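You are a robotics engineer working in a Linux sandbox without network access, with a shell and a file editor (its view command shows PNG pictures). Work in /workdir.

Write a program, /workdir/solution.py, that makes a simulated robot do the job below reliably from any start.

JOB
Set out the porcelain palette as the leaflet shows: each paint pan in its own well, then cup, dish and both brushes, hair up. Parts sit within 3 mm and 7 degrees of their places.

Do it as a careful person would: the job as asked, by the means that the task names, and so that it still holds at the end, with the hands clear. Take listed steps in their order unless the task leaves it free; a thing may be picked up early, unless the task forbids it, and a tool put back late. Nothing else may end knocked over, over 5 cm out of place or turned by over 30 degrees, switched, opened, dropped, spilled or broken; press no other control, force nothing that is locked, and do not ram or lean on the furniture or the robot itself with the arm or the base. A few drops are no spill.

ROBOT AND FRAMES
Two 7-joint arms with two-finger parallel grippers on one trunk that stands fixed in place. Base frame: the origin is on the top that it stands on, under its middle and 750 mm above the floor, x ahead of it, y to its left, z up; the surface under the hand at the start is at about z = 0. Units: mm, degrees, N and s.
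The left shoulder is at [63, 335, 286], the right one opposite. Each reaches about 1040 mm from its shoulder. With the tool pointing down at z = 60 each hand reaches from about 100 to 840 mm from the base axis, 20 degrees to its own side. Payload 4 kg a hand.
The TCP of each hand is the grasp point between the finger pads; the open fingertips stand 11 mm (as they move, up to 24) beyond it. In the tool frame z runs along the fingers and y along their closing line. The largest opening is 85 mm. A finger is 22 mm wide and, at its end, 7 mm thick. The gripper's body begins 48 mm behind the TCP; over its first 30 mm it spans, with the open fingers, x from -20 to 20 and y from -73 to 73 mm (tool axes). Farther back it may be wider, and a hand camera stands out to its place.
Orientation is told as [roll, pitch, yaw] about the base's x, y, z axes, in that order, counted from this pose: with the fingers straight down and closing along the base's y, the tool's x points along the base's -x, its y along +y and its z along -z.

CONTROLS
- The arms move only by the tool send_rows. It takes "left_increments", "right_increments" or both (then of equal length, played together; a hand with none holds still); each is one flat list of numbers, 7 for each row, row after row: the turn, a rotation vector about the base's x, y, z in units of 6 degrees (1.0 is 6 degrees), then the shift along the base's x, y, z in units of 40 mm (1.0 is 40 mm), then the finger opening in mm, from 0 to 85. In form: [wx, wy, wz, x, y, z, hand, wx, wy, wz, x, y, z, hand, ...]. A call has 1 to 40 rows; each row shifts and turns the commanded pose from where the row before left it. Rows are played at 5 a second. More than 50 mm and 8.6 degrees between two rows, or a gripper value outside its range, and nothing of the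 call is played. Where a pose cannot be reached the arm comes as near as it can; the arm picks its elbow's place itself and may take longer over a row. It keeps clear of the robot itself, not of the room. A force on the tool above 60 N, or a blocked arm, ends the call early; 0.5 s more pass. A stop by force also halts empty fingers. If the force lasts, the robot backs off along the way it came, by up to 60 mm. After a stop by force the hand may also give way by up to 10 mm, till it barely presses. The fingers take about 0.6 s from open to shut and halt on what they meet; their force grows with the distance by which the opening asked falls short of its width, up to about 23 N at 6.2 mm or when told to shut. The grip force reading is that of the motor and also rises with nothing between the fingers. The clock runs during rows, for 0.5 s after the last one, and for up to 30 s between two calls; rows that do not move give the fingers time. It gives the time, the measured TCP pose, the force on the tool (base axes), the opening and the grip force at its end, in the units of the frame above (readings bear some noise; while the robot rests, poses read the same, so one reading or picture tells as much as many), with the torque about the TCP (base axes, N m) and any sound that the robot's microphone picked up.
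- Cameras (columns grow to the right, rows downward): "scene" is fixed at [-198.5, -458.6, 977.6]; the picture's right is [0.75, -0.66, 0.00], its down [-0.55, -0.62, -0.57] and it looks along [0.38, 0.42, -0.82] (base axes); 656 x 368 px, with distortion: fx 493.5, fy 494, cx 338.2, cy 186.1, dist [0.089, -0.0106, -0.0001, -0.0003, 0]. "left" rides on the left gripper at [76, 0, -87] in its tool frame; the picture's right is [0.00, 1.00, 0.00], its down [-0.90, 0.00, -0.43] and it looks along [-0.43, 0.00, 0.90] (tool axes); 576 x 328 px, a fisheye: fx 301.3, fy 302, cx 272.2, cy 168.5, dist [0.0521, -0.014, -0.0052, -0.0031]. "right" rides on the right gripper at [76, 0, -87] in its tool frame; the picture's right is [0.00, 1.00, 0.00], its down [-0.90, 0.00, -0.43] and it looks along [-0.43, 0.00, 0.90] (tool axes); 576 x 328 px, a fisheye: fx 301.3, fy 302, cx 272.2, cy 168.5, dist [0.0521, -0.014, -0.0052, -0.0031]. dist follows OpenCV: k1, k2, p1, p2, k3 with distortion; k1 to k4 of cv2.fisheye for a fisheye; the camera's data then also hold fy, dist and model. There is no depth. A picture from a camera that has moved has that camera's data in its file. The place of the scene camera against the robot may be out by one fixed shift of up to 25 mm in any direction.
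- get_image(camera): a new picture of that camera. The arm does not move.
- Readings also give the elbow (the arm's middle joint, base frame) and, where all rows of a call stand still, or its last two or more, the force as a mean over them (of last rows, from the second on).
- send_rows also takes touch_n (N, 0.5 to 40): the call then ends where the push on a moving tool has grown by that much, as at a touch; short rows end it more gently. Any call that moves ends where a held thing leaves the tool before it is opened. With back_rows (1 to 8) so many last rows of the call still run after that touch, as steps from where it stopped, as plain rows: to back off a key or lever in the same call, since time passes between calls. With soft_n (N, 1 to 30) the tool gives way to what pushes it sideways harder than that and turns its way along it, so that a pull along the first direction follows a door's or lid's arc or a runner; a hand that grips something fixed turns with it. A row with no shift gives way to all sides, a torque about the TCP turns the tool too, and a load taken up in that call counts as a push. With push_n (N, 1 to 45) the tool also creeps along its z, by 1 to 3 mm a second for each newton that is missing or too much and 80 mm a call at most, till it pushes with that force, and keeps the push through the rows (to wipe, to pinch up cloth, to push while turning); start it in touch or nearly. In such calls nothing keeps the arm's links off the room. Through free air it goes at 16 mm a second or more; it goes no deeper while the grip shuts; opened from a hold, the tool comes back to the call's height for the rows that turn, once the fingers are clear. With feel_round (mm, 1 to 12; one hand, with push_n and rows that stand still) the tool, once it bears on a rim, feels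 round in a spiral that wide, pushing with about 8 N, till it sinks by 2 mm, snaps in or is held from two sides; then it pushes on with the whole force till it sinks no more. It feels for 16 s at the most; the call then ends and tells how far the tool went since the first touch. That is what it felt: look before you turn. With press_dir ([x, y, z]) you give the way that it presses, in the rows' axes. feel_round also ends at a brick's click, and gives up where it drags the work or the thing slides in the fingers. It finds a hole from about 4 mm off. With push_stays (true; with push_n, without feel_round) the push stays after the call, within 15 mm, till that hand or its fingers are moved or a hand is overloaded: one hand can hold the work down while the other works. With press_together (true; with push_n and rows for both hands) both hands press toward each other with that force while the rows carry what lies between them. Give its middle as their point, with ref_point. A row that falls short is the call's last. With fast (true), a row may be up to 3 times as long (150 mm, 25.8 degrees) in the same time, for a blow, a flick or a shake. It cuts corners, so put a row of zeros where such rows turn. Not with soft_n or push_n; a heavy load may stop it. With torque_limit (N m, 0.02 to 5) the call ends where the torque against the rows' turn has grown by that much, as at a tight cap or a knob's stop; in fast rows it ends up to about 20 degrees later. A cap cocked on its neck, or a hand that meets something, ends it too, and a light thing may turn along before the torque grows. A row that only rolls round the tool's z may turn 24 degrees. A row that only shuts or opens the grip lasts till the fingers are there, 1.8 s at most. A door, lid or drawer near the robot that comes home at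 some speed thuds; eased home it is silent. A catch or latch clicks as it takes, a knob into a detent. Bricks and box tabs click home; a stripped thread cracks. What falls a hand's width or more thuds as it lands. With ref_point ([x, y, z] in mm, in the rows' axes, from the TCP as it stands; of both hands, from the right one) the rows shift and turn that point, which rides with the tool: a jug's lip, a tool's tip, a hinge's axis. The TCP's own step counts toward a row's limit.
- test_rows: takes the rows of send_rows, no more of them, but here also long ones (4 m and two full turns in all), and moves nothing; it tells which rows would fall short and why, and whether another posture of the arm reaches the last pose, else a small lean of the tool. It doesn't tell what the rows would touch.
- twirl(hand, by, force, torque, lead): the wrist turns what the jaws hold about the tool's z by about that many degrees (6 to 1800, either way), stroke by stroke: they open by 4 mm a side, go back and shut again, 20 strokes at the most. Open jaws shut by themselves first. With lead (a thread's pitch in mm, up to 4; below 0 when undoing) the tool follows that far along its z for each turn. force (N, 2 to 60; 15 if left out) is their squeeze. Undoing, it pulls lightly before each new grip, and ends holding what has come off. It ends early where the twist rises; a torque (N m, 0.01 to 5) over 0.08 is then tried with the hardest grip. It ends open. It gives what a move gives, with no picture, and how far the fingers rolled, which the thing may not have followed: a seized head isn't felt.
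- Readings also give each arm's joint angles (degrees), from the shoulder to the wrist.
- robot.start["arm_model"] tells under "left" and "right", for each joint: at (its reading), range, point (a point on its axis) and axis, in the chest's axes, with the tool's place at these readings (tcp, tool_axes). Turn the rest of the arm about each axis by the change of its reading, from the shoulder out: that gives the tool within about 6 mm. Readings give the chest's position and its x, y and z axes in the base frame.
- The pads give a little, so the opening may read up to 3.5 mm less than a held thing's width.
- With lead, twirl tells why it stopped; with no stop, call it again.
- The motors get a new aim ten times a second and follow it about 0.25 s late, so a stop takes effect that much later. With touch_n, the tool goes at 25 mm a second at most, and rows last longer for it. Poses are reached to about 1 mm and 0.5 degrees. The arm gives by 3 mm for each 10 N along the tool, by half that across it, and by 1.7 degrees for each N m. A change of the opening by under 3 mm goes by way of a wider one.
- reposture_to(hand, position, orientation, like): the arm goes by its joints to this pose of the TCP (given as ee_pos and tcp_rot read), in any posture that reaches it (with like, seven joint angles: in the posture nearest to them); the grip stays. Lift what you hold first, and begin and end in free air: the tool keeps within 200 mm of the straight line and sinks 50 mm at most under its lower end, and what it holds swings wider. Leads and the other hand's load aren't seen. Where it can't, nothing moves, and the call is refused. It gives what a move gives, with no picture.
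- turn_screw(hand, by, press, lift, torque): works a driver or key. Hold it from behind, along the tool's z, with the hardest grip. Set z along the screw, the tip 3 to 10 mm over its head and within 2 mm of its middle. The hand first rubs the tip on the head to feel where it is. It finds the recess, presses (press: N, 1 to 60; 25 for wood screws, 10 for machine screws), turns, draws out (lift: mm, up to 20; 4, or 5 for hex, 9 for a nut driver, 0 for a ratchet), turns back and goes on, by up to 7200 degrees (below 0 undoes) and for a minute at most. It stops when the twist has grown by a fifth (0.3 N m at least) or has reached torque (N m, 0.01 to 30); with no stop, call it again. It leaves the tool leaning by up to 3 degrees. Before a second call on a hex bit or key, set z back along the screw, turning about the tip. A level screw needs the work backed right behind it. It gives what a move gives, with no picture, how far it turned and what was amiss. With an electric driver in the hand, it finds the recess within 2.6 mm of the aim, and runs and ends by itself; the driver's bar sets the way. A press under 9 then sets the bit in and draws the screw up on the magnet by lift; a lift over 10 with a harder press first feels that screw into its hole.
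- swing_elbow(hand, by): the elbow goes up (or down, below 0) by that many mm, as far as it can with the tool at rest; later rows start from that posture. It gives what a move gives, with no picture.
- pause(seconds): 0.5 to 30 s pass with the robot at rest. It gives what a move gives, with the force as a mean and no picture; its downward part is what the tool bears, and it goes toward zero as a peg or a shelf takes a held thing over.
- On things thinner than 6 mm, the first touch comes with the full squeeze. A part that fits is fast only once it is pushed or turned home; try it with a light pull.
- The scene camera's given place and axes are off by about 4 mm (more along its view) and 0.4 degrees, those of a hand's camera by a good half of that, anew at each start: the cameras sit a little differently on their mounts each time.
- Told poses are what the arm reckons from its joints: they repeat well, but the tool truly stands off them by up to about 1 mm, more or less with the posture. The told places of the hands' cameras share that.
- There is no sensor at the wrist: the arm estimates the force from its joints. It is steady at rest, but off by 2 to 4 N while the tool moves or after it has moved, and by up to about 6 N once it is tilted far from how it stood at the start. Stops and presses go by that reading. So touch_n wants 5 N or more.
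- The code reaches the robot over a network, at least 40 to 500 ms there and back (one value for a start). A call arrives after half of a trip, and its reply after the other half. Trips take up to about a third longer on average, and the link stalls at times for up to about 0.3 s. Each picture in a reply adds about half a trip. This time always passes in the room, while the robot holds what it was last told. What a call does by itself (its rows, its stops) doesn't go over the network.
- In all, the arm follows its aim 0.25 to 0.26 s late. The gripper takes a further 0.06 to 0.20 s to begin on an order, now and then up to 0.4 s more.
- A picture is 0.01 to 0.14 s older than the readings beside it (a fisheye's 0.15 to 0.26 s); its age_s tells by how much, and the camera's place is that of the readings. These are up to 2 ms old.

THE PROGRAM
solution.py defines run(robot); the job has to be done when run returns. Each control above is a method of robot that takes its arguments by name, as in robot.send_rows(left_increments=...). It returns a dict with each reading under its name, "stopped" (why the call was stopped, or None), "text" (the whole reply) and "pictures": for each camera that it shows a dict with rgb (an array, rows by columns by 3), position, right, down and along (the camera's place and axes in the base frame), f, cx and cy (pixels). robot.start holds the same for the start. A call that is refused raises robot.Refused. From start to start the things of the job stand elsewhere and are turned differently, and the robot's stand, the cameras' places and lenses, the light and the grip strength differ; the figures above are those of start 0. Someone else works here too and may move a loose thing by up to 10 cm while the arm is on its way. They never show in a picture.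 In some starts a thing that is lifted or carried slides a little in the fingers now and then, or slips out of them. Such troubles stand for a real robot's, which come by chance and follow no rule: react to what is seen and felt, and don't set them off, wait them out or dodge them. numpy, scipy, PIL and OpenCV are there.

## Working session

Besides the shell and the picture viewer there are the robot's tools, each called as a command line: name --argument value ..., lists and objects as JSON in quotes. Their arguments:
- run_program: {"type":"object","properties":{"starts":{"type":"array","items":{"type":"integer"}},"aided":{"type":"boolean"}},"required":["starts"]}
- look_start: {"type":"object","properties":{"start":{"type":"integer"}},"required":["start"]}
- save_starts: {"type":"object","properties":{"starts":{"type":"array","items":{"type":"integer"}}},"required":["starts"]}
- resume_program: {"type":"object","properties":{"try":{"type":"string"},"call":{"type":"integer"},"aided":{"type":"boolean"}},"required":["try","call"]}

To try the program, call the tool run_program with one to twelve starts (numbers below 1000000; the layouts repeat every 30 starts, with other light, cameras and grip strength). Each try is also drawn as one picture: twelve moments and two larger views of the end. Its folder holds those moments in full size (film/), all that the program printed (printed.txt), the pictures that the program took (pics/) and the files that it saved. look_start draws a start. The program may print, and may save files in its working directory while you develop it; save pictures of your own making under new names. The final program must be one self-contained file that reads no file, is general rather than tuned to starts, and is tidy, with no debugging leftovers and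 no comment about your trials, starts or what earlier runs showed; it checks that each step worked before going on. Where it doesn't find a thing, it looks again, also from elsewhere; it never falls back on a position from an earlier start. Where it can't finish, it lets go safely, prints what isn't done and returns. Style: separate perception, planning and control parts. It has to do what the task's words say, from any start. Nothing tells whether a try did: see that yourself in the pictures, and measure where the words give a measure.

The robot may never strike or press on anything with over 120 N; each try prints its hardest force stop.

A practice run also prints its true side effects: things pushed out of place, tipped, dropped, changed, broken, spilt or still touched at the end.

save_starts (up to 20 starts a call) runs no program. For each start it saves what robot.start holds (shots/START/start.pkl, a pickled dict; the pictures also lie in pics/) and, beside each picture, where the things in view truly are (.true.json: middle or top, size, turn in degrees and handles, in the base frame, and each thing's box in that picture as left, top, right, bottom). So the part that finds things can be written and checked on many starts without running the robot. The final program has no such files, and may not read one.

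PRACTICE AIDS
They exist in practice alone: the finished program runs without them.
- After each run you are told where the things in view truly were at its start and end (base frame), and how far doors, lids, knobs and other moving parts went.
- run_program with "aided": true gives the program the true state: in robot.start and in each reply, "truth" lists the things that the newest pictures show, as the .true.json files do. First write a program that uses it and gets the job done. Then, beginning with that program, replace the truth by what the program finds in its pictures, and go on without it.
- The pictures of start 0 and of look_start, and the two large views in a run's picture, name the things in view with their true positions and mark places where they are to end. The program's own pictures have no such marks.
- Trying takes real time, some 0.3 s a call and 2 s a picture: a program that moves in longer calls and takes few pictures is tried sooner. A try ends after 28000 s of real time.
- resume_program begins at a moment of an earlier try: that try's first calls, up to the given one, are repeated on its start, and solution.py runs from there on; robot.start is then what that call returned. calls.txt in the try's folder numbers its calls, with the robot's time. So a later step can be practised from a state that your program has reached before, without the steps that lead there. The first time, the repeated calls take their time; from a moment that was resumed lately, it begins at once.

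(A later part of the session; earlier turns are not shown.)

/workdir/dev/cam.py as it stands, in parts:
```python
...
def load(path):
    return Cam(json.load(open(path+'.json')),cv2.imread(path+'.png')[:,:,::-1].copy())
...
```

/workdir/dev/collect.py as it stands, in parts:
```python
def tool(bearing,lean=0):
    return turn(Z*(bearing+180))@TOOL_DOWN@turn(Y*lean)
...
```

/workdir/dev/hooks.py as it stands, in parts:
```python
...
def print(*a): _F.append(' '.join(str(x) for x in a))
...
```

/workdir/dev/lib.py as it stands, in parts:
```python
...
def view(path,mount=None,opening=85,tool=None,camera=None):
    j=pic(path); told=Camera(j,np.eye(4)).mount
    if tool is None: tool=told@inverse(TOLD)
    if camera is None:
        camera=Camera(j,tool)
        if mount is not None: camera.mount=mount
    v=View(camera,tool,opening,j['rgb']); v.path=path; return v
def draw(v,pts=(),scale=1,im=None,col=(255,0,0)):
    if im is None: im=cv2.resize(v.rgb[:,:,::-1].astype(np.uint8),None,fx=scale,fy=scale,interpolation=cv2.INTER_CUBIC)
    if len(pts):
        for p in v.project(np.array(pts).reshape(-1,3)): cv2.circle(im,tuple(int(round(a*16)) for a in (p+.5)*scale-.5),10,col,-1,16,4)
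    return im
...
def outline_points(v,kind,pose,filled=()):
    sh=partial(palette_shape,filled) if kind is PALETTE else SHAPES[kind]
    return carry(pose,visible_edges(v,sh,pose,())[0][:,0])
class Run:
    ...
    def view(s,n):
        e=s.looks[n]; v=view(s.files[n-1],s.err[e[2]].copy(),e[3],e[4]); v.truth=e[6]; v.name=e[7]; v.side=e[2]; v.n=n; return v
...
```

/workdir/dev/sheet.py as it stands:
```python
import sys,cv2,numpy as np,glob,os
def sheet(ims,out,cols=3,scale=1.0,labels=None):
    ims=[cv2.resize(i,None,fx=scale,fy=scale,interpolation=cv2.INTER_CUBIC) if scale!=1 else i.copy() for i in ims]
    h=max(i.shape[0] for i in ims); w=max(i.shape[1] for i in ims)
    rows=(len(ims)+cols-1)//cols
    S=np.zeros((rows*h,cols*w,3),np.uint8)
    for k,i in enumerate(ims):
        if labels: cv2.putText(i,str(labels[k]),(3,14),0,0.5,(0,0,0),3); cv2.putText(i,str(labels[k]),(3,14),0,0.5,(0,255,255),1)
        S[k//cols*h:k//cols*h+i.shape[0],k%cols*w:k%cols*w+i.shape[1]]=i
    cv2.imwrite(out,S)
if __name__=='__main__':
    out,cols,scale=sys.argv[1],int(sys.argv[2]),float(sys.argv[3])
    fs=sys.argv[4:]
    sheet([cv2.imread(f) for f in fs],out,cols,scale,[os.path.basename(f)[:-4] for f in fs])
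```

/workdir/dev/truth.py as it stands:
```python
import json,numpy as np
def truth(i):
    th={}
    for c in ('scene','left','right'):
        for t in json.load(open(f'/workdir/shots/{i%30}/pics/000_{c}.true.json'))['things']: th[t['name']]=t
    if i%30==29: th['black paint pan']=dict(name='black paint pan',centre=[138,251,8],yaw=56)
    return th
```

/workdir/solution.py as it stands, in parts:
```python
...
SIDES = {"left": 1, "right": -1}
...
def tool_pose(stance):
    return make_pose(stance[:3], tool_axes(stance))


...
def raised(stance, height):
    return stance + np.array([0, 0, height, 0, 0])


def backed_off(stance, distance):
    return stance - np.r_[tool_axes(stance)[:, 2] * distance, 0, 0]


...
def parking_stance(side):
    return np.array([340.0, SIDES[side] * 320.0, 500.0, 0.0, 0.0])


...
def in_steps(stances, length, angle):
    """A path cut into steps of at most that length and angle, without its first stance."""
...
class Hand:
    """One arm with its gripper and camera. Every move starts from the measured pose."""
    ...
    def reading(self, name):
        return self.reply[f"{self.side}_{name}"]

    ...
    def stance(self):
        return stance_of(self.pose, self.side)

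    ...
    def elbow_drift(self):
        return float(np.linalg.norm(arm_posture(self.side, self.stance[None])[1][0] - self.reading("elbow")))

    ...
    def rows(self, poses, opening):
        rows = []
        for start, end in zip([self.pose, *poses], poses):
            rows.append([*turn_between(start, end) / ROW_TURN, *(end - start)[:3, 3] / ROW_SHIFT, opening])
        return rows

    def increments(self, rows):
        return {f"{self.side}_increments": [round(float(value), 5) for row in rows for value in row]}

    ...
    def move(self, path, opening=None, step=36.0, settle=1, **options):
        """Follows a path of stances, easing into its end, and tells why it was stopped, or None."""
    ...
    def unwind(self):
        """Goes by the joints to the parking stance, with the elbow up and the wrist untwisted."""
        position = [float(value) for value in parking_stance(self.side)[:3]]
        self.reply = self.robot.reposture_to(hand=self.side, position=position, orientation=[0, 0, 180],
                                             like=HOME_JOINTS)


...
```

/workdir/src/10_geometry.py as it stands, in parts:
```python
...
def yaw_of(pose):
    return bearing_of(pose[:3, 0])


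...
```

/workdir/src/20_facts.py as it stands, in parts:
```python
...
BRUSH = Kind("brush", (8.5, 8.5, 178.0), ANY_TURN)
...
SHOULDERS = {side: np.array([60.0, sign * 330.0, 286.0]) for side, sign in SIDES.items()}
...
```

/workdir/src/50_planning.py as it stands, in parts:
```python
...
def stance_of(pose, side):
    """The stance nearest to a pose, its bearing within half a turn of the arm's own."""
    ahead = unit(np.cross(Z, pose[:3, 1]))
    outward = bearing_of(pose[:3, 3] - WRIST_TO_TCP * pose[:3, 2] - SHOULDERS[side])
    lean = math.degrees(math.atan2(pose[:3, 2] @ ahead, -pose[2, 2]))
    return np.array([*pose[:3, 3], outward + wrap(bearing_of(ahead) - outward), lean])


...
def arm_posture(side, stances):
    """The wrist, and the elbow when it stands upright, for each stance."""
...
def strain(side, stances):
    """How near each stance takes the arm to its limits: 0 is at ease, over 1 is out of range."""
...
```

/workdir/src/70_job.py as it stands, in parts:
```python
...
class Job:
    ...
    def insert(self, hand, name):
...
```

```bash
cd /workdir && for s in 0 3 5 8 10; do echo "=== $s"; grep -v "as much as was asked" runs/010_start$s/log.txt | awk '/^red brush [0-9]/{p=1} p' | cut -c1-190 | head -60; done
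```

```text
=== 0
red brush 641.5
   pick right [ 341.73 -401.87   36.78   -8.35  -30.  ] 30.5 pic 89 drift 208
   gripped pic 90 w 8.0 d [-0.7   0.26 -0.  ] [0.02 0.   0.04] 14 30 true-est [ 1.9  -0.25 -0.68] tilt 90
   over seat pic 91 w 8.0 d [-2.87 -0.01 -2.17] [-0.01 -2.22 -0.02] 18 28 true-est [ 1.89 -0.24 -1.1 ] tilt 0
   pal 243 265 243 265 [ 0.58 -0.6   0.61 -0.06  0.03 -0.04]
   touch [ 0.25  0.06 32.98  0.18  0.18]
   felt [-0.75  0.16 29.88  1.01  0.88] None
   over seat pic 92 w 8.0 d [-0.05 -0.24 -1.23] [-0.01 -1.79 -0.02] 26 30 true-est [ 3.92  0.08 -4.3 ] tilt 2
   pal 216 243 216 243 [ 0.08 -0.35  0.57 -0.06  0.01  0.07]
   touch [-0.87  0.45 30.74 -0.14  0.09]
   felt [-2.27 -2.65 19.64  0.87  0.65] None
   over seat pic 93 w 8.0 d [-3.21  0.2  -4.01] [ 0.   -4.    0.01] 27 28 true-est [ 5.25 -0.01 -5.25] tilt 2
   pal 189 230 190 230 [ 0.06  0.02  0.64 -0.05  0.01  0.03]
   touch [-0.25  0.91 28.37  0.01  0.3 ]
   felt [-0.35  0.41 -4.53 -2.38  0.6 ] stopped in row 2 (right hand): it sank and bears again, or is held fro
   pal 277 305 277 305 [-0.34  0.26  0.24 -0.09  0.04 -0.01]
   seating red brush True 36 46 [-0.37 -1.18  0.1   2.33  0.86 -0.  ]
   placed pic 94 True (array([ 0.41, -0.05, 95.5 ]), 0)
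black brush 739.4
   cannot follow right [320.1   42.8   77.8   -0.13  68.7 ] [[320.0, 43.0, 278.0, -0.0, 69.0], [158.0, -526.0, 278.0, -20.0, 0.0], [158.0, -526.0, 213.0, -20.0, 0.0]]
   cannot follow right [320.1   42.8   77.8   -0.13  68.7 ] [[320.0, 43.0, 278.0, -0.0, 69.0], [260.0, -280.0, 278.0, -11.0, 31.0], [158.0, -526.0, 278.0, -20.0, 0.0], [158.0, -526.0, 213.0,
   cannot follow right [320.1   42.8   77.8   -0.13  68.7 ] [[320.0, 43.0, 278.0, -0.0, 69.0], [340.0, -40.0, 278.0, -3.0, 59.0], [158.0, -526.0, 278.0, -20.0, 0.0], [158.0, -526.0, 213.0, -
   cannot follow right [320.1   42.8   77.8   -0.13  68.7 ] [[320.0, 43.0, 278.0, -0.0, 69.0], [160.0, -512.0, 278.0, 0.0, 0.0], [160.0, -512.0, 213.0, 0.0, 0.0]]
   cannot follow right [320.1   42.8   77.8   -0.13  68.7 ] [[320.0, 43.0, 278.0, -0.0, 69.0], [260.0, -280.0, 278.0, -0.0, 30.0], [160.0, -512.0, 278.0, 0.0, 0.0], [160.0, -512.0, 213.0, 0.
   cannot follow right [320.1   42.8   77.8   -0.13  68.7 ] [[320.0, 43.0, 278.0, -0.0, 69.0], [340.0, -40.0, 278.0, -0.0, 59.0], [160.0, -512.0, 278.0, 0.0, 0.0], [160.0, -512.0, 213.0, 0.0
   unwind right 110
black brush: it isn't where it was seen
black brush: it isn't where it was seen
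   pick right [ 349.54 -351.95   36.78   -8.24  -30.  ] 30.5 pic 107 drift 87
   gripped pic 108 w 8.0 d [-0.63 -0.04 -0.01] [-0.   -0.01 -0.  ] 13 30
   over seat pic 109 w 8.0 d [-4.14  0.18 -2.7 ] [ 0.   -3.09  0.01] 25 28
   pal 179 193 178 193 [ 0.4   0.1   0.39 -0.04  0.01 -0.09]
   touch [-0.31 -0.12 32.67 -0.03 -0.09]
   felt [-1.91  0.98 25.77 -1.44  0.01] None
   over seat pic 110 w 8.0 d [-2.46 -0.13 -3.91] [-0.01 -3.66 -0.02] 24 28
   pal 160 187 160 187 [-0.08 -0.4   0.63 -0.05  0.03 -0.05]
   touch [ 0.1  -0.21 28.92 -0.16 -0.06]
   felt [ 0.8   0.49 26.22 -1.56 -0.16] None
   over seat pic 111 w 8.0 d [-2.56 -0.09 -4.25] [ 0.   -4.02  0.  ] 23 28
   pal 140 166 140 166 [ 0.08 -0.39  0.52 -0.04  0.04  0.02]
   touch [-0.15  0.33 25.34 -0.11  0.23]
   felt [-0.75  1.03 22.54 -1.2   0.73] None
   over seat pic 112 w 8.0 d [-2.55 -0.02 -2.98] [ 0.   -2.49  0.01] 20 28
   pal 121 160 121 160 [-0.18  0.05  0.41 -0.03  0.03 -0.04]
   touch [-0.61 -0.42 21.1  -0.1   0.14]
   felt [  4.79   3.08 -11.1   -0.45   3.46] stopped in row 2 (right hand): it sank and bears again, or is held fro
   pal 231 297 233 297 [ 0.28  0.81  0.75 -0.05  0.04  0.02]
   seating black brush False 8 46 [-1.48 -0.32  0.63  0.22 -0.01 -0.  ]
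   placed pic 113 False None
   cannot follow right [270.1  92.2  87.9  -2.5  76.8] [[270.0, 92.0, 88.0, -2.0, 77.0], [340.0, -320.0, 500.0, 0.0, 0.0], [340.0, -320.0, 500.0, 0.0, 0.0]]
   cannot follow right [270.1  92.2  87.9  -2.5  76.8] [[270.0, 92.0, 88.0, -2.0, 77.0], [340.0, -120.0, 305.0, -1.0, 36.0], [340.0, -320.0, 500.0, 0.0, 0.0], [340.0, -320.0, 500.0, 0.0, 0.0
   cannot follow right [270.1  92.2  87.9  -2.5  76.8] [[270.0, 92.0, 88.0, -2.0, 77.0], [260.0, -280.0, 420.0, -0.0, 15.0], [340.0, -320.0, 500.0, 0.0, 0.0], [340.0, -320.0, 500.0, 0.0, 0.0
Traceback (most recent call last):
  File "solution.py", line 1843, in run
    try: _run(robot)
         ~~~~^^^^^^^
  File "solution.py", line 1762, in run
    Job(robot).carry_out()
    ~~~~~~~~~~~~~~~~~~~~^^
  File "solution.py", line 1470, in carry_out
=== 3
red brush 615.1
   pick right [ 244.13 -308.7    36.78   -5.77  -30.  ] 30.5 pic 80 drift 46
   gripped pic 81 w 8.0 d [-0.78  0.17  0.02] [ 0.02 -0.    0.04] 16 30 true-est [ 0.7  -0.44  0.02] tilt 90
   over seat pic 82 w 8.0 d [ 0.74 -0.11  0.99] [-0.01  0.49 -0.02] 22 30 true-est [ 0.83 -0.74  0.1 ] tilt 0
   pal 21 21 22 22 [ 0.76  0.04  0.05  0.01 -0.   -0.01]
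   touch [ 0.73  0.59  6.02 -0.01 -0.01]
   pal 74 92 74 92 [ 0.92 -0.31  0.18  0.03  0.    0.11]
   seating red brush True 27 46 [ 1.27  0.61  0.2  -1.72 -0.62 -0.  ]
   placed pic 83 True (array([-0.12,  0.91, 95.5 ]), 0)
black brush 651.8
   pick right [ 248.1  -258.63   36.78   -5.14  -30.  ] 30.5 pic 84 drift 151
   gripped pic 85 w 8.0 d [-0.52 -0.1  -0.03] [-0.02 -0.02 -0.04] 20 30
   over seat pic 86 w 8.0 d [-3.71  0.28 -2.84] [ 0.01 -2.87  0.03] 24 30
   pal 0 0 0 0 [0. 0. 0. 0. 0. 0.]
   touch [ 0.29  0.19 33.58  0.03  0.11]
   felt [-4.91  3.59 12.58 -1.05  1.07] stopped in row 2 (right hand): it sank and bears again, or is held fro
   pal 39 53 39 53 [-0.39  0.13  0.32  0.03 -0.01 -0.18]
   seating black brush True 36 46 [ 1.11  0.51  0.37 -2.77 -0.74 -0.18]
   placed pic 87 True None
END 703.9 16 cpu 30
=== 5
red brush 491.1
   pick right [ 313.14 -525.2    36.78   -5.78  -30.  ] 30.5 pic 77 drift 18
   gripped pic 78 w 8.0 d [-0.75  0.28  0.01] [0.02 0.   0.04] 14 30 true-est [-0.16 -0.29  0.51] tilt 90
   over seat pic 79 w 8.0 d [-3.55 -0.14 -2.82] [-0.   -2.73 -0.  ] 21 30 true-est [ 1.5  -0.08 -0.55] tilt 0
   pal 12 12 12 12 [-0.28  0.27 -0.    0.    0.    0.07]
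   touch [ 0.2   0.74 34.48 -0.1  -0.03]
   felt [-3.7   3.04  8.08 -0.38  1.2 ] stopped in row 2 (right hand): it sank and bears again, or is held fro
   pal 92 109 91 108 [-0.18 -0.18  0.52  0.04 -0.02  0.07]
   seating red brush True 24 46 [-1.18  1.01  0.59 -0.16  1.23  0.  ]
   placed pic 80 True (array([ 1.39,  1.93, 95.5 ]), 2)
black brush 541.1
   unwind right 143
Traceback (most recent call last):
  File "solution.py", line 1843, in run
    try: _run(robot)
         ~~~~^^^^^^^
  File "solution.py", line 1762, in run
    Job(robot).carry_out()
    ~~~~~~~~~~~~~~~~~~~~^^
  File "solution.py", line 1468, in carry_out
    self.set_out(name)
    ~~~~~~~~~~~~^^^^^^
  File "solution.py", line 1820, in _so2
    print(name,_STATE['t']); _STATE['name']=name; return _so(self,name,*a)
                                                         ~~~^^^^^^^^^^^^^^
  File "solution.py", line 1617, in set_out
    self.transfer(name, part, refused)
    ~~~~~~~~~~~~~^^^^^^^^^^^^^^^^^^^^^
  File "solution.py", line 1635, in transfer
    hand = self.call_up(grasp.side)
  File "solution.py", line 1484, in call_up
    self.park(hand)
    ~~~~~~~~~^^^^^^
  File "solution.py", line 1478, in park
    hand.unwind()
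    ~~~~~~~~~~~^^
  File "solution.py", line 1798, in _unw2
    print('   unwind',self.side,round(self.elbow_drift())); _unw(self)
                                                            ~~~~^^^^^^
  File "solution.py", line 1447, in unwind
    self.reply = self.robot.reposture_to(hand=self.side, position=position, orientation=[0, 0, 180],
                 ~~~~~~~~~~~~~~~~~~~~~~~^^^^^^^^^^^^^^^^^^^^^^^^^^^^^^^^^^^^^^^^^^^^^^^^^^^^^^^^^^^^
Refused: it found no way there; nothing moved

END 550.6 15 cpu 29
=== 8
red brush 560.9
   pick right [ 258.06 -353.73   36.78    5.61  -30.  ] 30.5 pic 79 drift 159
   gripped pic 80 w 7.9 d [-0.42 -0.02  0.01] [-0.01 -0.   -0.02] 11 30 true-est [ 1.21  0.81 -0.48] tilt 90
   over seat pic 81 w 7.9 d [-3.63  0.13 -2.59] [ 0.02 -2.78  0.03] 27 30 true-est [ 3.45 -0.9  -0.81] tilt 0
   pal 10 10 10 10 [ 0.5  -0.28  0.01  0.   -0.   -0.07]
   touch [ 0.14  0.24 32.88  0.04  0.21]
   felt [-2.16 -1.66  1.98  0.85  1.38] stopped in row 2 (right hand): it sank and bears again, or is held fro
   pal 64 92 64 92 [ 0.36 -0.15  0.33  0.02 -0.03  0.03]
   seating red brush True 35 46 [-1.38  0.91  0.43 -0.99  2.6   0.  ]
   placed pic 82 True (array([ 1.78, -1.48, 95.5 ]), 3)
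black brush 600.5
   unwind right 202
   pick right [ 252.91 -305.05   36.78    5.95  -30.  ] 30.5 pic 83 drift 11
   gripped pic 84 w 7.9 d [-0.43 -0.17  0.01] [-0.02 -0.   -0.03] 14 30 true-est [ 1.46  0.79 -0.61] tilt 90
   over seat pic 85 w 7.9 d [-4.17  0.32 -2.72] [ 0.01 -3.13  0.02] 23 30 true-est [ 3.66 -0.23 -1.63] tilt 0
   pal 1 1 1 2 [-0.    0.4   0.02 -0.   -0.    0.08]
   touch [-0.41  0.09 32.6  -0.16  0.17]
   felt [-2.11 -3.01  2.2   0.83  0.76] stopped in row 2 (right hand): it sank and bears again, or is held fro
   pal 44 64 45 62 [ 0.42  0.7   0.26  0.03 -0.03 -0.2 ]
   seating black brush True 35 46 [ 0.96  0.95  0.32 -1.43  1.33 -0.2 ]
   placed pic 86 True None
   unwind right 199
Traceback (most recent call last):
  File "solution.py", line 1843, in run
    try: _run(robot)
         ~~~~^^^^^^^
  File "solution.py", line 1762, in run
    Job(robot).carry_out()
    ~~~~~~~~~~~~~~~~~~~~^^
  File "solution.py", line 1470, in carry_out
    self.park(hand)
    ~~~~~~~~~^^^^^^
  File "solution.py", line 1478, in park
    hand.unwind()
    ~~~~~~~~~~~^^
  File "solution.py", line 1798, in _unw2
    print('   unwind',self.side,round(self.elbow_drift())); _unw(self)
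                                                            ~~~~^^^^^^
  File "solution.py", line 1447, in unwind
    self.reply = self.robot.reposture_to(hand=self.side, position=position, orientation=[0, 0, 180],
                 ~~~~~~~~~~~~~~~~~~~~~~~^^^^^^^^^^^^^^^^^^^^^^^^^^^^^^^^^^^^^^^^^^^^^^^^^^^^^^^^^^^^
Refused: it found no way there; nothing moved

END 654.2 16 cpu 30
=== 10
red brush 581.0
   pick right [ 470.05 -300.     36.78   19.8   -30.  ] 30.5 pic 75 drift 2
   gripped pic 76 w 8.0 d [-0.16  0.21 -0.04] [0.02 0.   0.03] 18 30 true-est [0.14 0.16 0.05] tilt 90
   over seat pic 77 w 8.0 d [-3.66 -0.06 -3.38] [ 0.   -3.36  0.01] 20 30 true-est [ 1.9  -0.02 -1.34] tilt 0
   pal 235 235 235 235 [-0.18  0.66  0.17 -0.01  0.05  0.03]
   touch [-0.53  0.14 34.47  0.01 -0.25]
   felt [-4.83  0.64  6.77 -0.78  1.67] stopped in row 2 (right hand): it sank and bears again, or is held fro
   pal 308 315 307 314 [ 0.41 -0.36  0.12 -0.01  0.06  0.06]
   seating red brush True 32 46 [-1.24  0.65  0.02  0.62 -2.78 -0.  ]
   placed pic 78 True (array([-0.14,  0.38, 95.5 ]), 0)
black brush 630.9
   pick right [ 452.16 -252.98   36.87   20.02  -22.  ] 30.5 pic 79 drift 162
   gripped pic 80 w 8.0 d [-0.5   0.16 -0.03] [ 0.01 -0.01  0.02] 16 30
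   over seat pic 81 w 8.0 d [ 2.02 -0.29  2.03] [-0.01  1.75 -0.02] 17 30
   pal 217 221 217 221 [ 0.06  0.33  0.08  0.01  0.03 -0.14]
   touch [ 0.34  0.38 37.13  0.06 -0.16]
   felt [ 2.34 -0.02  7.03 -0.07  0.14] stopped in row 2 (right hand): it sank and bears again, or is held fro
   pal 289 311 289 311 [ 0.2  -0.26  0.21  0.    0.05  0.1 ]
   seating black brush True 36 46 [-1.22  1.13  0.08 -1.02 -3.99  0.  ]
   placed pic 82 True None
   unwind right 131
Traceback (most recent call last):
  File "solution.py", line 1843, in run
    try: _run(robot)
         ~~~~^^^^^^^
  File "solution.py", line 1762, in run
    Job(robot).carry_out()
    ~~~~~~~~~~~~~~~~~~~~^^
  File "solution.py", line 1470, in carry_out
    self.park(hand)
    ~~~~~~~~~^^^^^^
  File "solution.py", line 1478, in park
    hand.unwind()
    ~~~~~~~~~~~^^
  File "solution.py", line 1798, in _unw2
    print('   unwind',self.side,round(self.elbow_drift())); _unw(self)
                                                            ~~~~^^^^^^
  File "solution.py", line 1447, in unwind
    self.reply = self.robot.reposture_to(hand=self.side, position=position, orientation=[0, 0, 180],
                 ~~~~~~~~~~~~~~~~~~~~~~~^^^^^^^^^^^^^^^^^^^^^^^^^^^^^^^^^^^^^^^^^^^^^^^^^^^^^^^^^^^^
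Refused: it found no way there; nothing moved

END 677.3 16 cpu 30
```

```bash
cd /workdir && cat > dev/t_x.py <<'E'
from lib import *
ims=[]
for s in (8,10,3):
    r=Run(f'010_start{s}')
    for e in r.log:
        if e[0] in('gripped','over seat') and e[2]=='brush' and len(ims)<(4 if s==8 else 6 if s==10 else 8):
            v=r.view(e[1])
            im=draw(v,outline_points(v,BRUSH,v.tool@e[3]),1.5,None,(0,255,0))
            im=draw(v,outline_points(v,BRUSH,v.tool@e[4]),1.5,im,(255,0,0))
            ims.append(im)
cv2.imwrite('view/a.png',np.vstack([np.hstack(ims[i:i+2]) for i in range(0,6,2)]))
E
python3 dev/t_x.py
```

```text
(no output)
```

View /workdir/view/a.png

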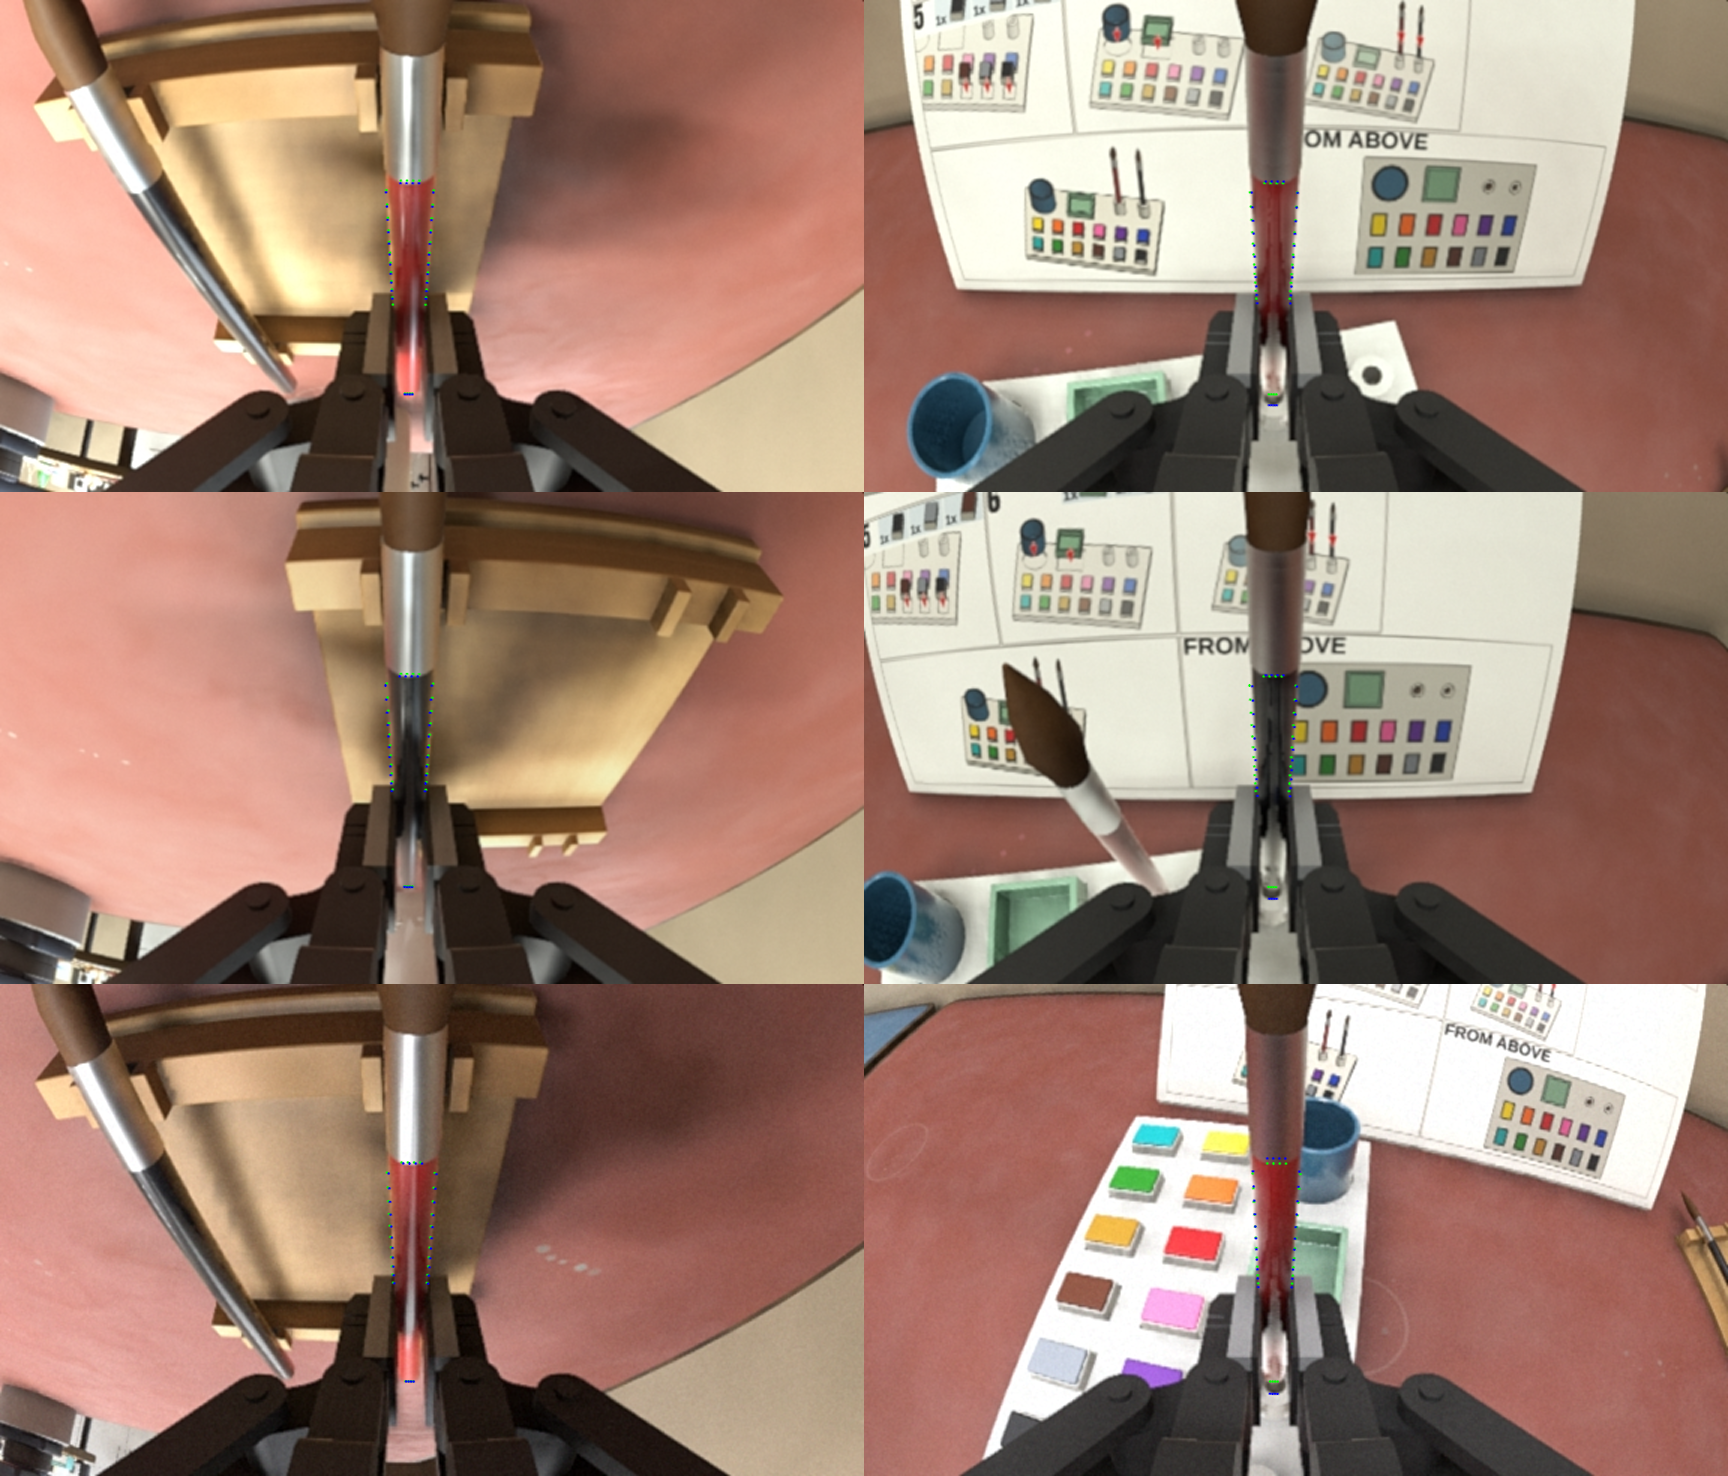

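```bash
cd /workdir && tail -22 runs/010_start8/calls.txt | cut -c1-200; ls runs/010_start8; tail -12 runs/010_start0/calls.txt | cut -c1-200; python3 -c "
import pickle,numpy as np
s=pickle.load(open('shots/0/start.pkl','rb'))
print(s['arm_model']['right']); print([k for k in s])"
```

```text
386 612.1 s test_rows
387 615.3 s send_rows
388 615.4 s get_image
389 615.9 s test_rows
390 617.9 s send_rows
391 618.9 s send_rows
392 621.5 s send_rows
393 623.1 s send_rows
394 623.1 s get_image
395 624.8 s send_rows
396 624.9 s test_rows
397 631.0 s send_rows
398 632.4 s send_rows
399 632.5 s get_image
400 633.6 s send_rows
401 635.5 s send_rows
402 645.3 s send_rows
403 646.6 s send_rows
404 648.8 s send_rows
405 648.9 s get_image
406 649.1 s test_rows
407 654.2 s send_rows
calls.txt
film
film.png
log.pkl
log.txt
pics
printed.txt
solution.py
481 907.8 s send_rows
482 909.6 s send_rows
483 909.9 s get_image
484 911.2 s send_rows
485 914.5 s send_rows
486 923.6 s send_rows
487 925.4 s send_rows
488 927.3 s send_rows
489 927.6 s get_image
490 928.1 s test_rows
491 928.4 s test_rows
492 928.8 s test_rows
{'at': [38.67, 18.31, 69.04, 91.78, -17.21, 81.82, -148.04], 'range': [[-175.0, 175.0], [-126.0, 126.0], [-175.0, 175.0], [2.0, 145.0], [-175.0, 175.0], [-117.0, 117.0], [-175.0, 175.0]], 'point': [[60.0, -330.0, -128.3], [63.4, -334.2, 0.0], [118.9, -297.9, 199.8], [173.5, -251.3, 397.6], [351.7, -354.9, 366.2], [440.9, -410.1, 351.2], [441.0, -410.1, 183.7]], 'axis': [[0.0, 0.0, 1.0], [-0.6249, 0.7807, 0.0], [-0.2453, -0.1963, -0.9494], [0.4687, 0.8332, -0.2934], [-0.8406, 0.5228, 0.1418], [0.528, 0.8492, -0.0006], [-0.0001, 0.0007, 1.0]], 'slides': [False, False, False, False, False, False, False], 'tcp': [441.0, -410.2, 41.7], 'tool_axes': [[-1.0, -0.0015, -0.0001], [-0.0015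, 1.0, -0.0007], [0.0001, -0.0007, -1.0]]}
['stopped', 'text', 'time_s', 'left_ee_pos', 'left_tcp_rot', 'left_contact_force', 'left_ft_torque', 'left_grip_width', 'left_gripper_force', 'left_joint angles', 'left_elbow', 'right_ee_pos', 'right_tcp_rot', 'right_contact_force', 'right_ft_torque', 'right_grip_width', 'right_gripper_force', 'right_joint angles', 'right_elbow', 'chest position', 'chest axes', 'pictures', 'arm_model']
```

```bash
cd /workdir && cat > dev/t_x.py <<'E'
from lib import *
for s in (0,3,5,8,10):
    r=Run(f'010_start{s}')
    for e in r.log:
        if e[0] in('gripped','over seat') and e[2]=='brush':
            l=r.looks[e[1]]; st=stance_of(l[4],l[2]); w,el=arm_posture(l[2],st[None]); print(s,e[0],l[2],st,'wrist',w[0],'span',np.linalg.norm(w[0]-SHOULDERS[l[2]]).round(),strain(l[2],st))
E
python3 dev/t_x.py | grep -v "^0 over.*" ; cat dev/build.py
```

```text
0 gripped right [ 342.7 -401.3   37.3   -8.3  -29.9] wrist [ 495.37 -423.57  305.6 ] span 446.0 [0.]
0 gripped right [ 349.7  -351.4    36.9    -8.45  -29.9 ] wrist [ 502.31 -374.07  305.2 ] span 445.0 [0.]
3 gripped right [ 244.3  -308.4    37.     -5.85  -29.6 ] wrist [ 396.38 -323.98  306.11] span 337.0 [0.]
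3 over seat right [421.4    4.4  126.    -0.01  60.4 ] wrist [152.29   4.46 278.87] span 347.0 [0.]
3 gripped right [ 247.7  -258.4    37.     -5.05  -29.6 ] wrist [ 399.98 -271.86  306.11] span 346.0 [0.]
3 over seat right [419.7  -36.   125.4  -14.88  60.4 ] wrist [159.61  33.1  278.27] span 377.0 [0.]
5 gripped right [ 312.5  -525.2    36.9    -5.55  -29.8 ] wrist [ 465.59 -540.08  305.47] span 457.0 [0.]
5 over seat right [ 406.5  -187.5   125.2   -29.83   60.3 ] wrist [173.27 -53.79 278.54] span 299.0 [0.37]
8 gripped right [ 256.8  -354.3    36.5     5.75  -30.4 ] wrist [ 412.63 -338.61  303.45] span 353.0 [0.]
8 over seat right [398.4    8.3  124.6   -0.37  59.6 ] wrist [131.46  10.04 281.22] span 347.0 [0.]
8 gripped right [ 252.8 -304.5   37.1    6.   -30. ] wrist [ 406.7  -288.32  305.13] span 350.0 [0.]
8 over seat right [406.4 -36.  125.6  -0.3  60.4] wrist [137.3  -34.59 278.48] span 305.0 [0.25]
10 gripped right [ 470.1 -299.7   36.9   20.   -29.9] wrist [ 615.08 -246.93  305.2 ] span 562.0 [0.]
10 over seat right [313.6   75.8  125.5   14.93  60.4 ] wrist [ 53.57   6.48 278.37] span 337.0 [0.04]
10 gripped right [ 452.7  -253.5    36.9    19.84  -22.1 ] wrist [ 562.23 -213.98  323.66] span 517.0 [0.]
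10 over seat right [270.3   80.1  124.7  -15.01  68.1 ] wrist [ -7.06 154.49 240.14] span 491.0 [0.38]
import glob,sys
s=''.join(open(f).read() for f in sorted(glob.glob('/workdir/src/*.py')))
if '--dev' in sys.argv: s+=open('/workdir/dev/hooks.py').read()
compile(s,'solution.py','exec'); open('/workdir/solution.py','w').write(s); print(len(s.splitlines()),'lines')
```

```bash
cd /workdir && cat > dev/exp.py <<'E'
import glob,sys
s=''.join(open(f).read() for f in sorted(glob.glob('/workdir/src/*.py')))+open(sys.argv[1]).read()
compile(s,'solution.py','exec'); open('/workdir/solution.py','w').write(s)
E
cat > dev/e_post.py <<'E'

np.set_printoptions(suppress=True,precision=0,linewidth=200)
def run(robot):
    out=[]
    def P(*a): out.append(' '.join(str(x) for x in a))
    H={s:Hand(robot,s) for s in SIDES}
    for hand in sorted(H.values(), key=lambda hand: -SIDES[hand.side] * hand.stance[1]):
        above = np.r_[hand.stance[:2] - (20, 0), max(hand.stance[2], 380), hand.stance[3:]]
        hand.move([above, np.r_[400, SIDES[hand.side] * 320, 420, above[3:]]])
        hand.unwind()
    h=H['right']
    def J(t): P(t,h.stance,np.array(h.reading('joint angles')),'drift',round(h.elbow_drift()),'t',h.reply['time_s'])
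    def go(t,*path):
        path=[np.array(p,float) for p in path]
        poses=[tool_pose(s) for s in in_steps([h.stance,*path],80,20)]
        txt=robot.test_rows(**h.increments(h.rows(poses,50)))
        if 'every row is in reach' not in txt: P('TEST',txt[:400])
        s=h.move(path); J(t+(' STOP '+s if s else ''))
    def sw(by):
        try:
            h.reply=robot.swing_elbow(hand='right',by=by); J('swung'); P(h.reply['text'][:150].replace('\n',' '))
        except robot.Refused as e: P('swing refused',e)
    def unw():
        try: h.unwind(); J('unwound')
        except robot.Refused as e: P('unwind refused',e)
    park=parking_stance('right'); J('start')
    for k,(pick,rel) in enumerate([((253,-305,140,6,-30),(406,-36,230,0,60)),((452,-253,140,20,-22),(270,80,230,-15,68)),((312,-525,140,-5,-30),(406,-187,230,-30,60))]):
        go('pick',pick); go('rel',raised(np.array(pick,float),90),rel); go('back',backed_off(np.array(rel,float),70)); go('park',park); sw(300); unw()
    open('log.txt','w').write('\n'.join(out)+'\n')
E
python3 dev/exp.py dev/e_post.py
```

```text
(no output)
```

run_program --starts '[8]' --aided true

```text
start 8: the program ran to its end; ended at 79 s after 34 calls; force stops 0; side effects: none; picture: runs/011_start8/film.png
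truly, at the start (base frame, mm): porcelain palette middle [350.0, 2.0, 23.0], turned -80.0 degrees; yellow paint pan middle [125.0, -47.0, 8.0], turned -175.0 degrees; orange paint pan middle [251.0, 249.0, 8.0], turned 55.0 degrees; red paint pan middle [266.0, -199.0, 8.0], turned 0.0 degrees; pink paint pan middle [446.0, 206.0, 8.0], turned -160.0 degrees; purple paint pan middle [262.0, 303.0, 8.0], turned 39.0 degrees; blue paint pan middle [182.0, -125.0, 8.0], turned 65.0 degrees; teal paint pan middle [202.0, 59.0, 8.0], turned -8.0 degrees; green paint pan middle [177.0, -47.0, 8.0], turned 55.0 degrees; ochre paint pan middle [104.0, 29.0, 8.0], turned -69.0 degrees; brown paint pan middle [315.0, -200.0, 8.0], turned -170.0 degrees; grey paint pan middle [166.0, 136.0, 8.0], turned 8.0 degrees; black paint pan middle [111.0, 239.0, 8.0], turned 158.0 degrees; water cup middle [511.0, 347.0, 25.0], turned 58.0 degrees; mixing dish middle [262.0, 422.0, 10.0], turned 109.0 degrees; red mop brush middle [277.0, -353.0, 20.0], turned -84.0 degrees
truly, at the end (base frame, mm): porcelain palette middle [350.0, 2.0, 23.0], turned -80.0 degrees; yellow paint pan middle [125.0, -47.0, 8.0], turned -175.0 degrees; orange paint pan middle [251.0, 249.0, 8.0], turned 55.0 degrees; red paint pan middle [266.0, -199.0, 8.0], turned 0.0 degrees; pink paint pan middle [446.0, 206.0, 8.0], turned -160.0 degrees; purple paint pan middle [262.0, 303.0, 8.0], turned 39.0 degrees; blue paint pan middle [182.0, -125.0, 8.0], turned 65.0 degrees; teal paint pan middle [202.0, 59.0, 8.0], turned -8.0 degrees; green paint pan middle [177.0, -47.0, 8.0], turned 55.0 degrees; ochre paint pan middle [104.0, 29.0, 8.0], turned -69.0 degrees; brown paint pan middle [315.0, -200.0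, 8.0], turned -170.0 degrees; grey paint pan middle [166.0, 136.0, 8.0], turned 8.0 degrees; black paint pan middle [111.0, 239.0, 8.0], turned 158.0 degrees; water cup middle [511.0, 347.0, 25.0], turned 58.0 degrees; mixing dish middle [262.0, 422.0, 10.0], turned 109.0 degrees; red mop brush middle [277.0, -353.0, 20.0], turned -84.0 degrees
```

```bash
cd /workdir && cat runs/011_start8/log.txt
```

```text
start [ 340. -320.  500.    0.   -0.] [ 10.  -2.   8.  73.   1. 109.  -2.] drift 8 t 10.1
pick [ 252. -305.  140.    6.  -30.] [ 10.  24.   5. 122.  -2.  64.   2.] drift 5 t 26.0
rel [407. -35. 230.   0.  60.] [  69.   25.   -8.  130.   90.   60. -150.] drift 25 t 31.1
back [345. -37. 265.   0.  60.] [  76.   18.  -13.  130.   77.   67. -145.] drift 30 t 32.6
park [ 341. -320.  500.    0.    0.] [ 63.  -6.  53.  74.   5. 109.  -8.] drift 40 t 36.3
swung [ 341. -319.  500.    0.    0.] [ 63.  -6.  53.  74.   5. 109.  -8.] drift 39 t 37.2
time_s: 37.2 left_ee_pos: [340.0, 320.1, 500.2] left_tcp_rot: [0.0, 0.0, 180.0] left_contact_force: [0.8, 0.9, -0.6] left_ft_torque: [-0.22, 0.24, 0.2
unwound [ 340. -320.  500.    0.    0.] [ 17.  -3.  14.  73.   1. 109.  -3.] drift 10 t 40.3
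pick [ 452. -253.  140.   20.  -22.] [15. 38.  3. 88.  1. 75.  7.] drift 4 t 43.6
rel [269.  80. 231. -15.  68.] [ 106.   44.   13.   98.   54.   80. -140.] drift 37 t 48.8
back [208.  96. 256. -15.  68.] [ 104.   44.   -1.   90.   54.   94. -141.] drift 9 t 50.3
park [ 339. -319.  500.    0.   -0.] [ 90. -15.  64.  75.  14. 111. -21.] drift 104 t 54.2
swung [ 339. -319.  500.    0.    0.] [ 87. -13.  64.  75.  13. 111. -19.] drift 96 t 55.5
time_s: 55.5 left_ee_pos: [340.0, 320.1, 500.2] left_tcp_rot: [0.0, 0.0, 180.0] left_contact_force: [-0.3, -0.2, -0.4] left_ft_torque: [-0.11, 0.18, 0
unwound [ 340. -320.  500.   -0.    0.] [ 19.  -3.  16.  74.   1. 109.  -3.] drift 11 t 59.6
pick [ 311. -525.  140.   -5.  -30.] [ -8.  36.  29. 102.  -2.  71.  32.] drift 78 t 63.3
rel [ 406. -186.  230.  -30.   60.] [  53.   25.  -19.  131.   72.   74. -156.] drift 51 t 69.0
back [ 353. -158.  265.  -30.   60.] [  60.   21.  -23.  126.   61.   82. -152.] drift 53 t 70.5
park [ 341. -320.  500.   -0.    0.] [ 77.  -9.  61.  74.   9. 110. -13.] drift 63 t 74.2
swung [ 341. -320.  500.   -0.   -0.] [ 77.  -9.  61.  74.   9. 110. -13.] drift 63 t 75.1
time_s: 75.1 left_ee_pos: [340.0, 320.1, 500.2] left_tcp_rot: [0.0, 0.0, 180.0] left_contact_force: [1.1, 0.3, 1.9] left_ft_torque: [-0.17, 0.29, 0.16
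unwound [ 340. -320.  500.   -0.    0.] [ 18.  -3.  15.  74.   1. 109.  -3.] drift 10 t 78.8
```

```bash
cd /workdir && grep -v "as much as was asked" runs/010_start0/log.txt | head -24 | cut -c1-200; grep -n -A8 "^black pan [0-9]" runs/010_start0/log.txt | cut -c1-200; echo; cat runs/010_start11/log.txt | head -8 | cut -c1-200; python3 - <<'E'
import sys; sys.path.insert(0,'dev')
from lib import *
for s,rng in ((0,range(1,48)),(11,range(1,30))):
    r=Run(f'010_start{s}'); last={}
    print(r.room[0],r.room[1][:2,3],r.room[2][:2,3],yaw_of(r.room[2]))
    for n in rng:
        if n not in r.looks: break
        l=r.looks[n]; mv=[]
        for t in l[6] or ():
            c=np.array(t['centre'])
            if t['name'] in last and np.linalg.norm(c-last[t['name']])>3: mv.append((t['name'],last[t['name']],c))
            last[t['name']]=c
        print(n,l[2],stance_of(l[4],l[2]).round(),l[7],mv or '')
E
```

```text
   unwind right 32
   unwind left 22
   cal right [373.22 -24.67   0.  ] 75.52 [ 78.07   0.51 -91.38]
   cal left [373.45 -24.64   0.  ] 75.84 [ 75.81  -0.82 -86.57]
yellow pan 183.2
   pick left [ 133.07 -196.73   30.36  -57.79    0.  ] 54.0 pic 31 drift 16
yellow pan: the fingers closed to 0.0 mm
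yellow pan: it isn't where it was seen
yellow pan: it isn't where it was seen
yellow pan: it isn't where it was seen
yellow pan: no hand can take it to its place
yellow pan: no hand can take it to its place
yellow pan: no hand can take it to its place
orange pan 256.7
   pick right [179.83  77.89  31.5   68.06   0.  ] 43.0 pic 40 drift 16
   gripped pic 41 w 21.2 d [-0.65  0.    0.  ] [-0. -0.  0.] 16 24 true-est [0.44 0.31 0.  ] tilt 0
   over seat pic 42 w 21.2 d [0.05 0.   0.07] [-0.01  0.24  0.01] 24 24 true-est [ 0.89 -0.52  0.14] tilt 1
   pal 178 274 178 274 [-0.26  0.78 -0.19 -0.02  0.12 -0.26]
   touch [ 0.13  0.28 -0.11  0.1   0.21]
   pal 228 353 228 353 [ 0.07 -0.23 -0.2   0.03  0.02 -0.04]
   seating orange pan True 39 40 [ 0.05  0.26 -0.21 -0.01  0.02  0.55]
   placed pic 43 True (array([ 0.41, -0.16,  7.5 ]), 0)
red pan 289.6
   pick left [224.04 -79.38  31.5  -55.83   0.  ] 43.0 pic 44 drift 9
114:black pan 558.8
115-   cannot follow right [ 340.1 -319.7  499.    -0.3    0.2] [[340.0, -320.0, 499.0, -0.0, 0.0], [61.0, 184.0, 82.0, 77.0, 40.0], [61.0, 184.0, 82.0, 77.0, 40.0], [71.0, 228.0, 28.0, 77.0, 40.0]]
116-   cannot follow right [ 340.1 -319.7  499.    -0.3    0.2] [[340.0, -320.0, 499.0, -0.0, 0.0], [180.0, 40.0, 216.0, 52.0, 27.0], [61.0, 184.0, 82.0, 77.0, 40.0], [61.0, 184.0, 82.0, 77.0, 40.0], 
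117-   cannot follow right [ 340.1 -319.7  499.    -0.3    0.2] [[340.0, -320.0, 499.0, -0.0, 0.0], [260.0, -280.0, 436.0, 11.0, 6.0], [61.0, 184.0, 82.0, 77.0, 40.0], [61.0, 184.0, 82.0, 77.0, 40.0],
118-   cannot follow right [146.3  236.3  165.5   -0.07 -14.9 ] [[146.0, 236.0, 166.0, -0.0, -15.0], [129.0, 228.0, 81.0, -14.0, -40.0], [129.0, 228.0, 81.0, -14.0, -40.0], [85.0, 239.0, 27.0, -14.0, 
119-   cannot follow right [146.3  236.3  165.5   -0.07 -14.9 ] [[146.0, 236.0, 166.0, -0.0, -15.0], [180.0, 200.0, 143.0, -7.0, -26.0], [129.0, 228.0, 116.0, -14.0, -40.0], [129.0, 228.0, 81.0, -14.0
120-   cannot follow right [146.3  236.3  165.5   -0.07 -14.9 ] [[146.0, 236.0, 166.0, -0.0, -15.0], [260.0, 200.0, 126.0, -7.0, -27.0], [129.0, 228.0, 81.0, -14.0, -40.0], [129.0, 228.0, 81.0, -14.0,
121-   cannot follow right [146.3  236.3  165.5   -0.07 -14.9 ] [[146.0, 236.0, 166.0, -0.0, -15.0], [180.0, 200.0, 127.0, 76.0, 10.0], [129.0, 228.0, 81.0, 166.0, 40.0], [129.0, 228.0, 81.0, 166.0, 4
122-   cannot follow right [146.3  236.3  165.5   -0.07 -14.9 ] [[146.0, 236.0, 166.0, -0.0, -15.0], [260.0, 280.0, 126.0, 77.0, 11.0], [129.0, 228.0, 81.0, 166.0, 40.0], [129.0, 228.0, 81.0, 166.0, 4

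   unwind right 170
   unwind left 23
   cal right [318.81  38.31   0.  ] 174.28 [ 76.68   1.3  -85.44]
Traceback (most recent call last):
  File "solution.py", line 1843, in run
    try: _run(robot)
         ~~~~^^^^^^^
  File "solution.py", line 1762, in run
(array([   0., -632.]), array([724., 556.])) [507. -71.] [373.79 -23.88] 75.48578679332641
1 left [330. 325. 330.  10.  -0.] None 
2 left [500. 320. 330.  -0.   0.] None 
3 left [481.  60. 330. -20.   0.] None 
4 left [319. 100. 330. -40.   0.] None 
5 left [330. 260. 330.  80.  -0.] None 
6 right [ 330. -326.  330.  -10.   -0.] None 
7 right [ 501. -320.  330.   -0.   -0.] None 
8 right [480. -59. 330.  20.   0.] None 
9 right [ 320. -100.  329.   40.    0.] None 
10 right [ 330. -260.  330.  -80.   -0.] None 
11 right [383. -36. 148. -40.  -0.] None 
12 right [364. -26.  88.  -0.  -0.] None 
13 right [373. -35.  88. 100.   0.] None 
14 right [361. -16. 148. 140.   0.] None 
15 left [ 362.  -35.  148. -140.   -0.] None 
16 left [ 375.  -16.   88. -100.   -0.] None 
17 left [366. -25.  88.   0.   0.] None 
18 left [385. -15. 148.  40.   0.] None 
19 right [ 158. -525.  213.  -20.    0.] None 
20 right [ 321. -487.  213.   40.    0.] None 
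21 right [ 497. -526.  213.  -20.   -0.] None 
22 right [ 618. -444.  187.  -80.   30.] None 
23 right [ 244. -323.  236.    0.  -15.] None 
24 right [ 297. -282.  213.   80.    0.] None 
25 right [ 500. -322.  213.    0.   -0.] None 
26 right [ 609. -444.  236. -100.  -15.] None 
27 right [126. -93. 213.  80.  -0.] None 
28 right [271. -97. 213. 120.   0.] None 
29 right [ 497. -118.  213.   20.   -0.] None 
30 right [ 622. -125.  266.  -40.   15.] None 
31 left [ 132. -194.  101.  -58.   -0.] yellow pan 
32 left [ 133. -197.  100.  -58.   -0.] yellow pan [('yellow paint pan', array([ 134., -196.,    8.]), array([ 177., -128.,    8.]))]
33 left [ 397. -181.   97.  -37.   20.] yellow pan 
34 right [ 456. -184.  213.   20.   -0.] yellow pan 
35 left [450. 133. 100. -80.   0.] yellow pan 
36 left [489. 119. 213. -20.  -0.] yellow pan 
37 left [481. 159. 213.  40.   0.] yellow pan 
38 left [492.  32. 213. -40.  -0.] yellow pan 
39 left [467. 208. 212. -80.   0.] yellow pan 
40 right [182.  75. 101.  68.   0.] orange pan 
41 right [179.  78.  32.  68.   0.] orange pan 
42 right [368. -86.  55. -14.   0.] orange pan [('orange paint pan', array([179.,  78.,   8.]), array([368., -86.,  31.]))]
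43 right [366. -86. 111. -14.   0.] orange pan [('orange paint pan', array([368., -86.,  31.]), array([366., -86.,  17.]))]
44 left [223. -80. 102. -57.  -0.] red pan 
45 left [224. -79.  32. -56.   0.] red pan 
46 left [376. -46.  55. -14.   0.] red pan [('red paint pan', array([224., -79.,   8.]), array([376., -46.,  31.]))]
47 left [377. -47. 112. -14.   0.] red pan [('red paint pan', array([376., -46.,  31.]), array([377., -46.,  17.]))]
(array([   0., -536.]), array([736., 664.])) [519.  91.] [318.81  38.31] 174.2760822642289
1 left [330. 325. 330.  10.   0.] None 
2 left [500. 320. 331.   0.   0.] None 
3 left [480.  60. 329. -20.  -0.] None 
4 left [320. 101. 330. -40.   0.] None 
5 left [329. 260. 330.  80.  -0.] None 
6 right [ 330. -325.  329.  -10.    0.] None 
7 right [ 500. -320.  330.   -0.   -0.] None 
8 right [480. -60. 331.  20.  -0.] None 
9 right [ 320. -101.  329.   40.    0.] None 
10 right [ 330. -261.  329.  -80.   -0.] None 
11 right [333.  28. 148. -40.   0.] None 
12 right [313.  37.  88.  -0.   0.] None 
13 right [322.  29.  88. 100.  -0.] None 
14 right [310.  47. 148. 140.  -0.] None 
15 left [ 308.   29.  148. -140.    0.] None 
16 left [ 320.   47.   88. -100.   -0.] None 
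17 left [310.  38.  88.  -0.   0.] None 
18 left [330.  49. 148.  40.   0.] None 
19 left [ 292.   18.  199. -140.   -0.] None 
20 left [ 316.   27.  138. -100.    0.] None 
21 left [330.  38. 138.   0.  -0.] None 
22 left [345.  60. 198.  40.   0.] None 
```

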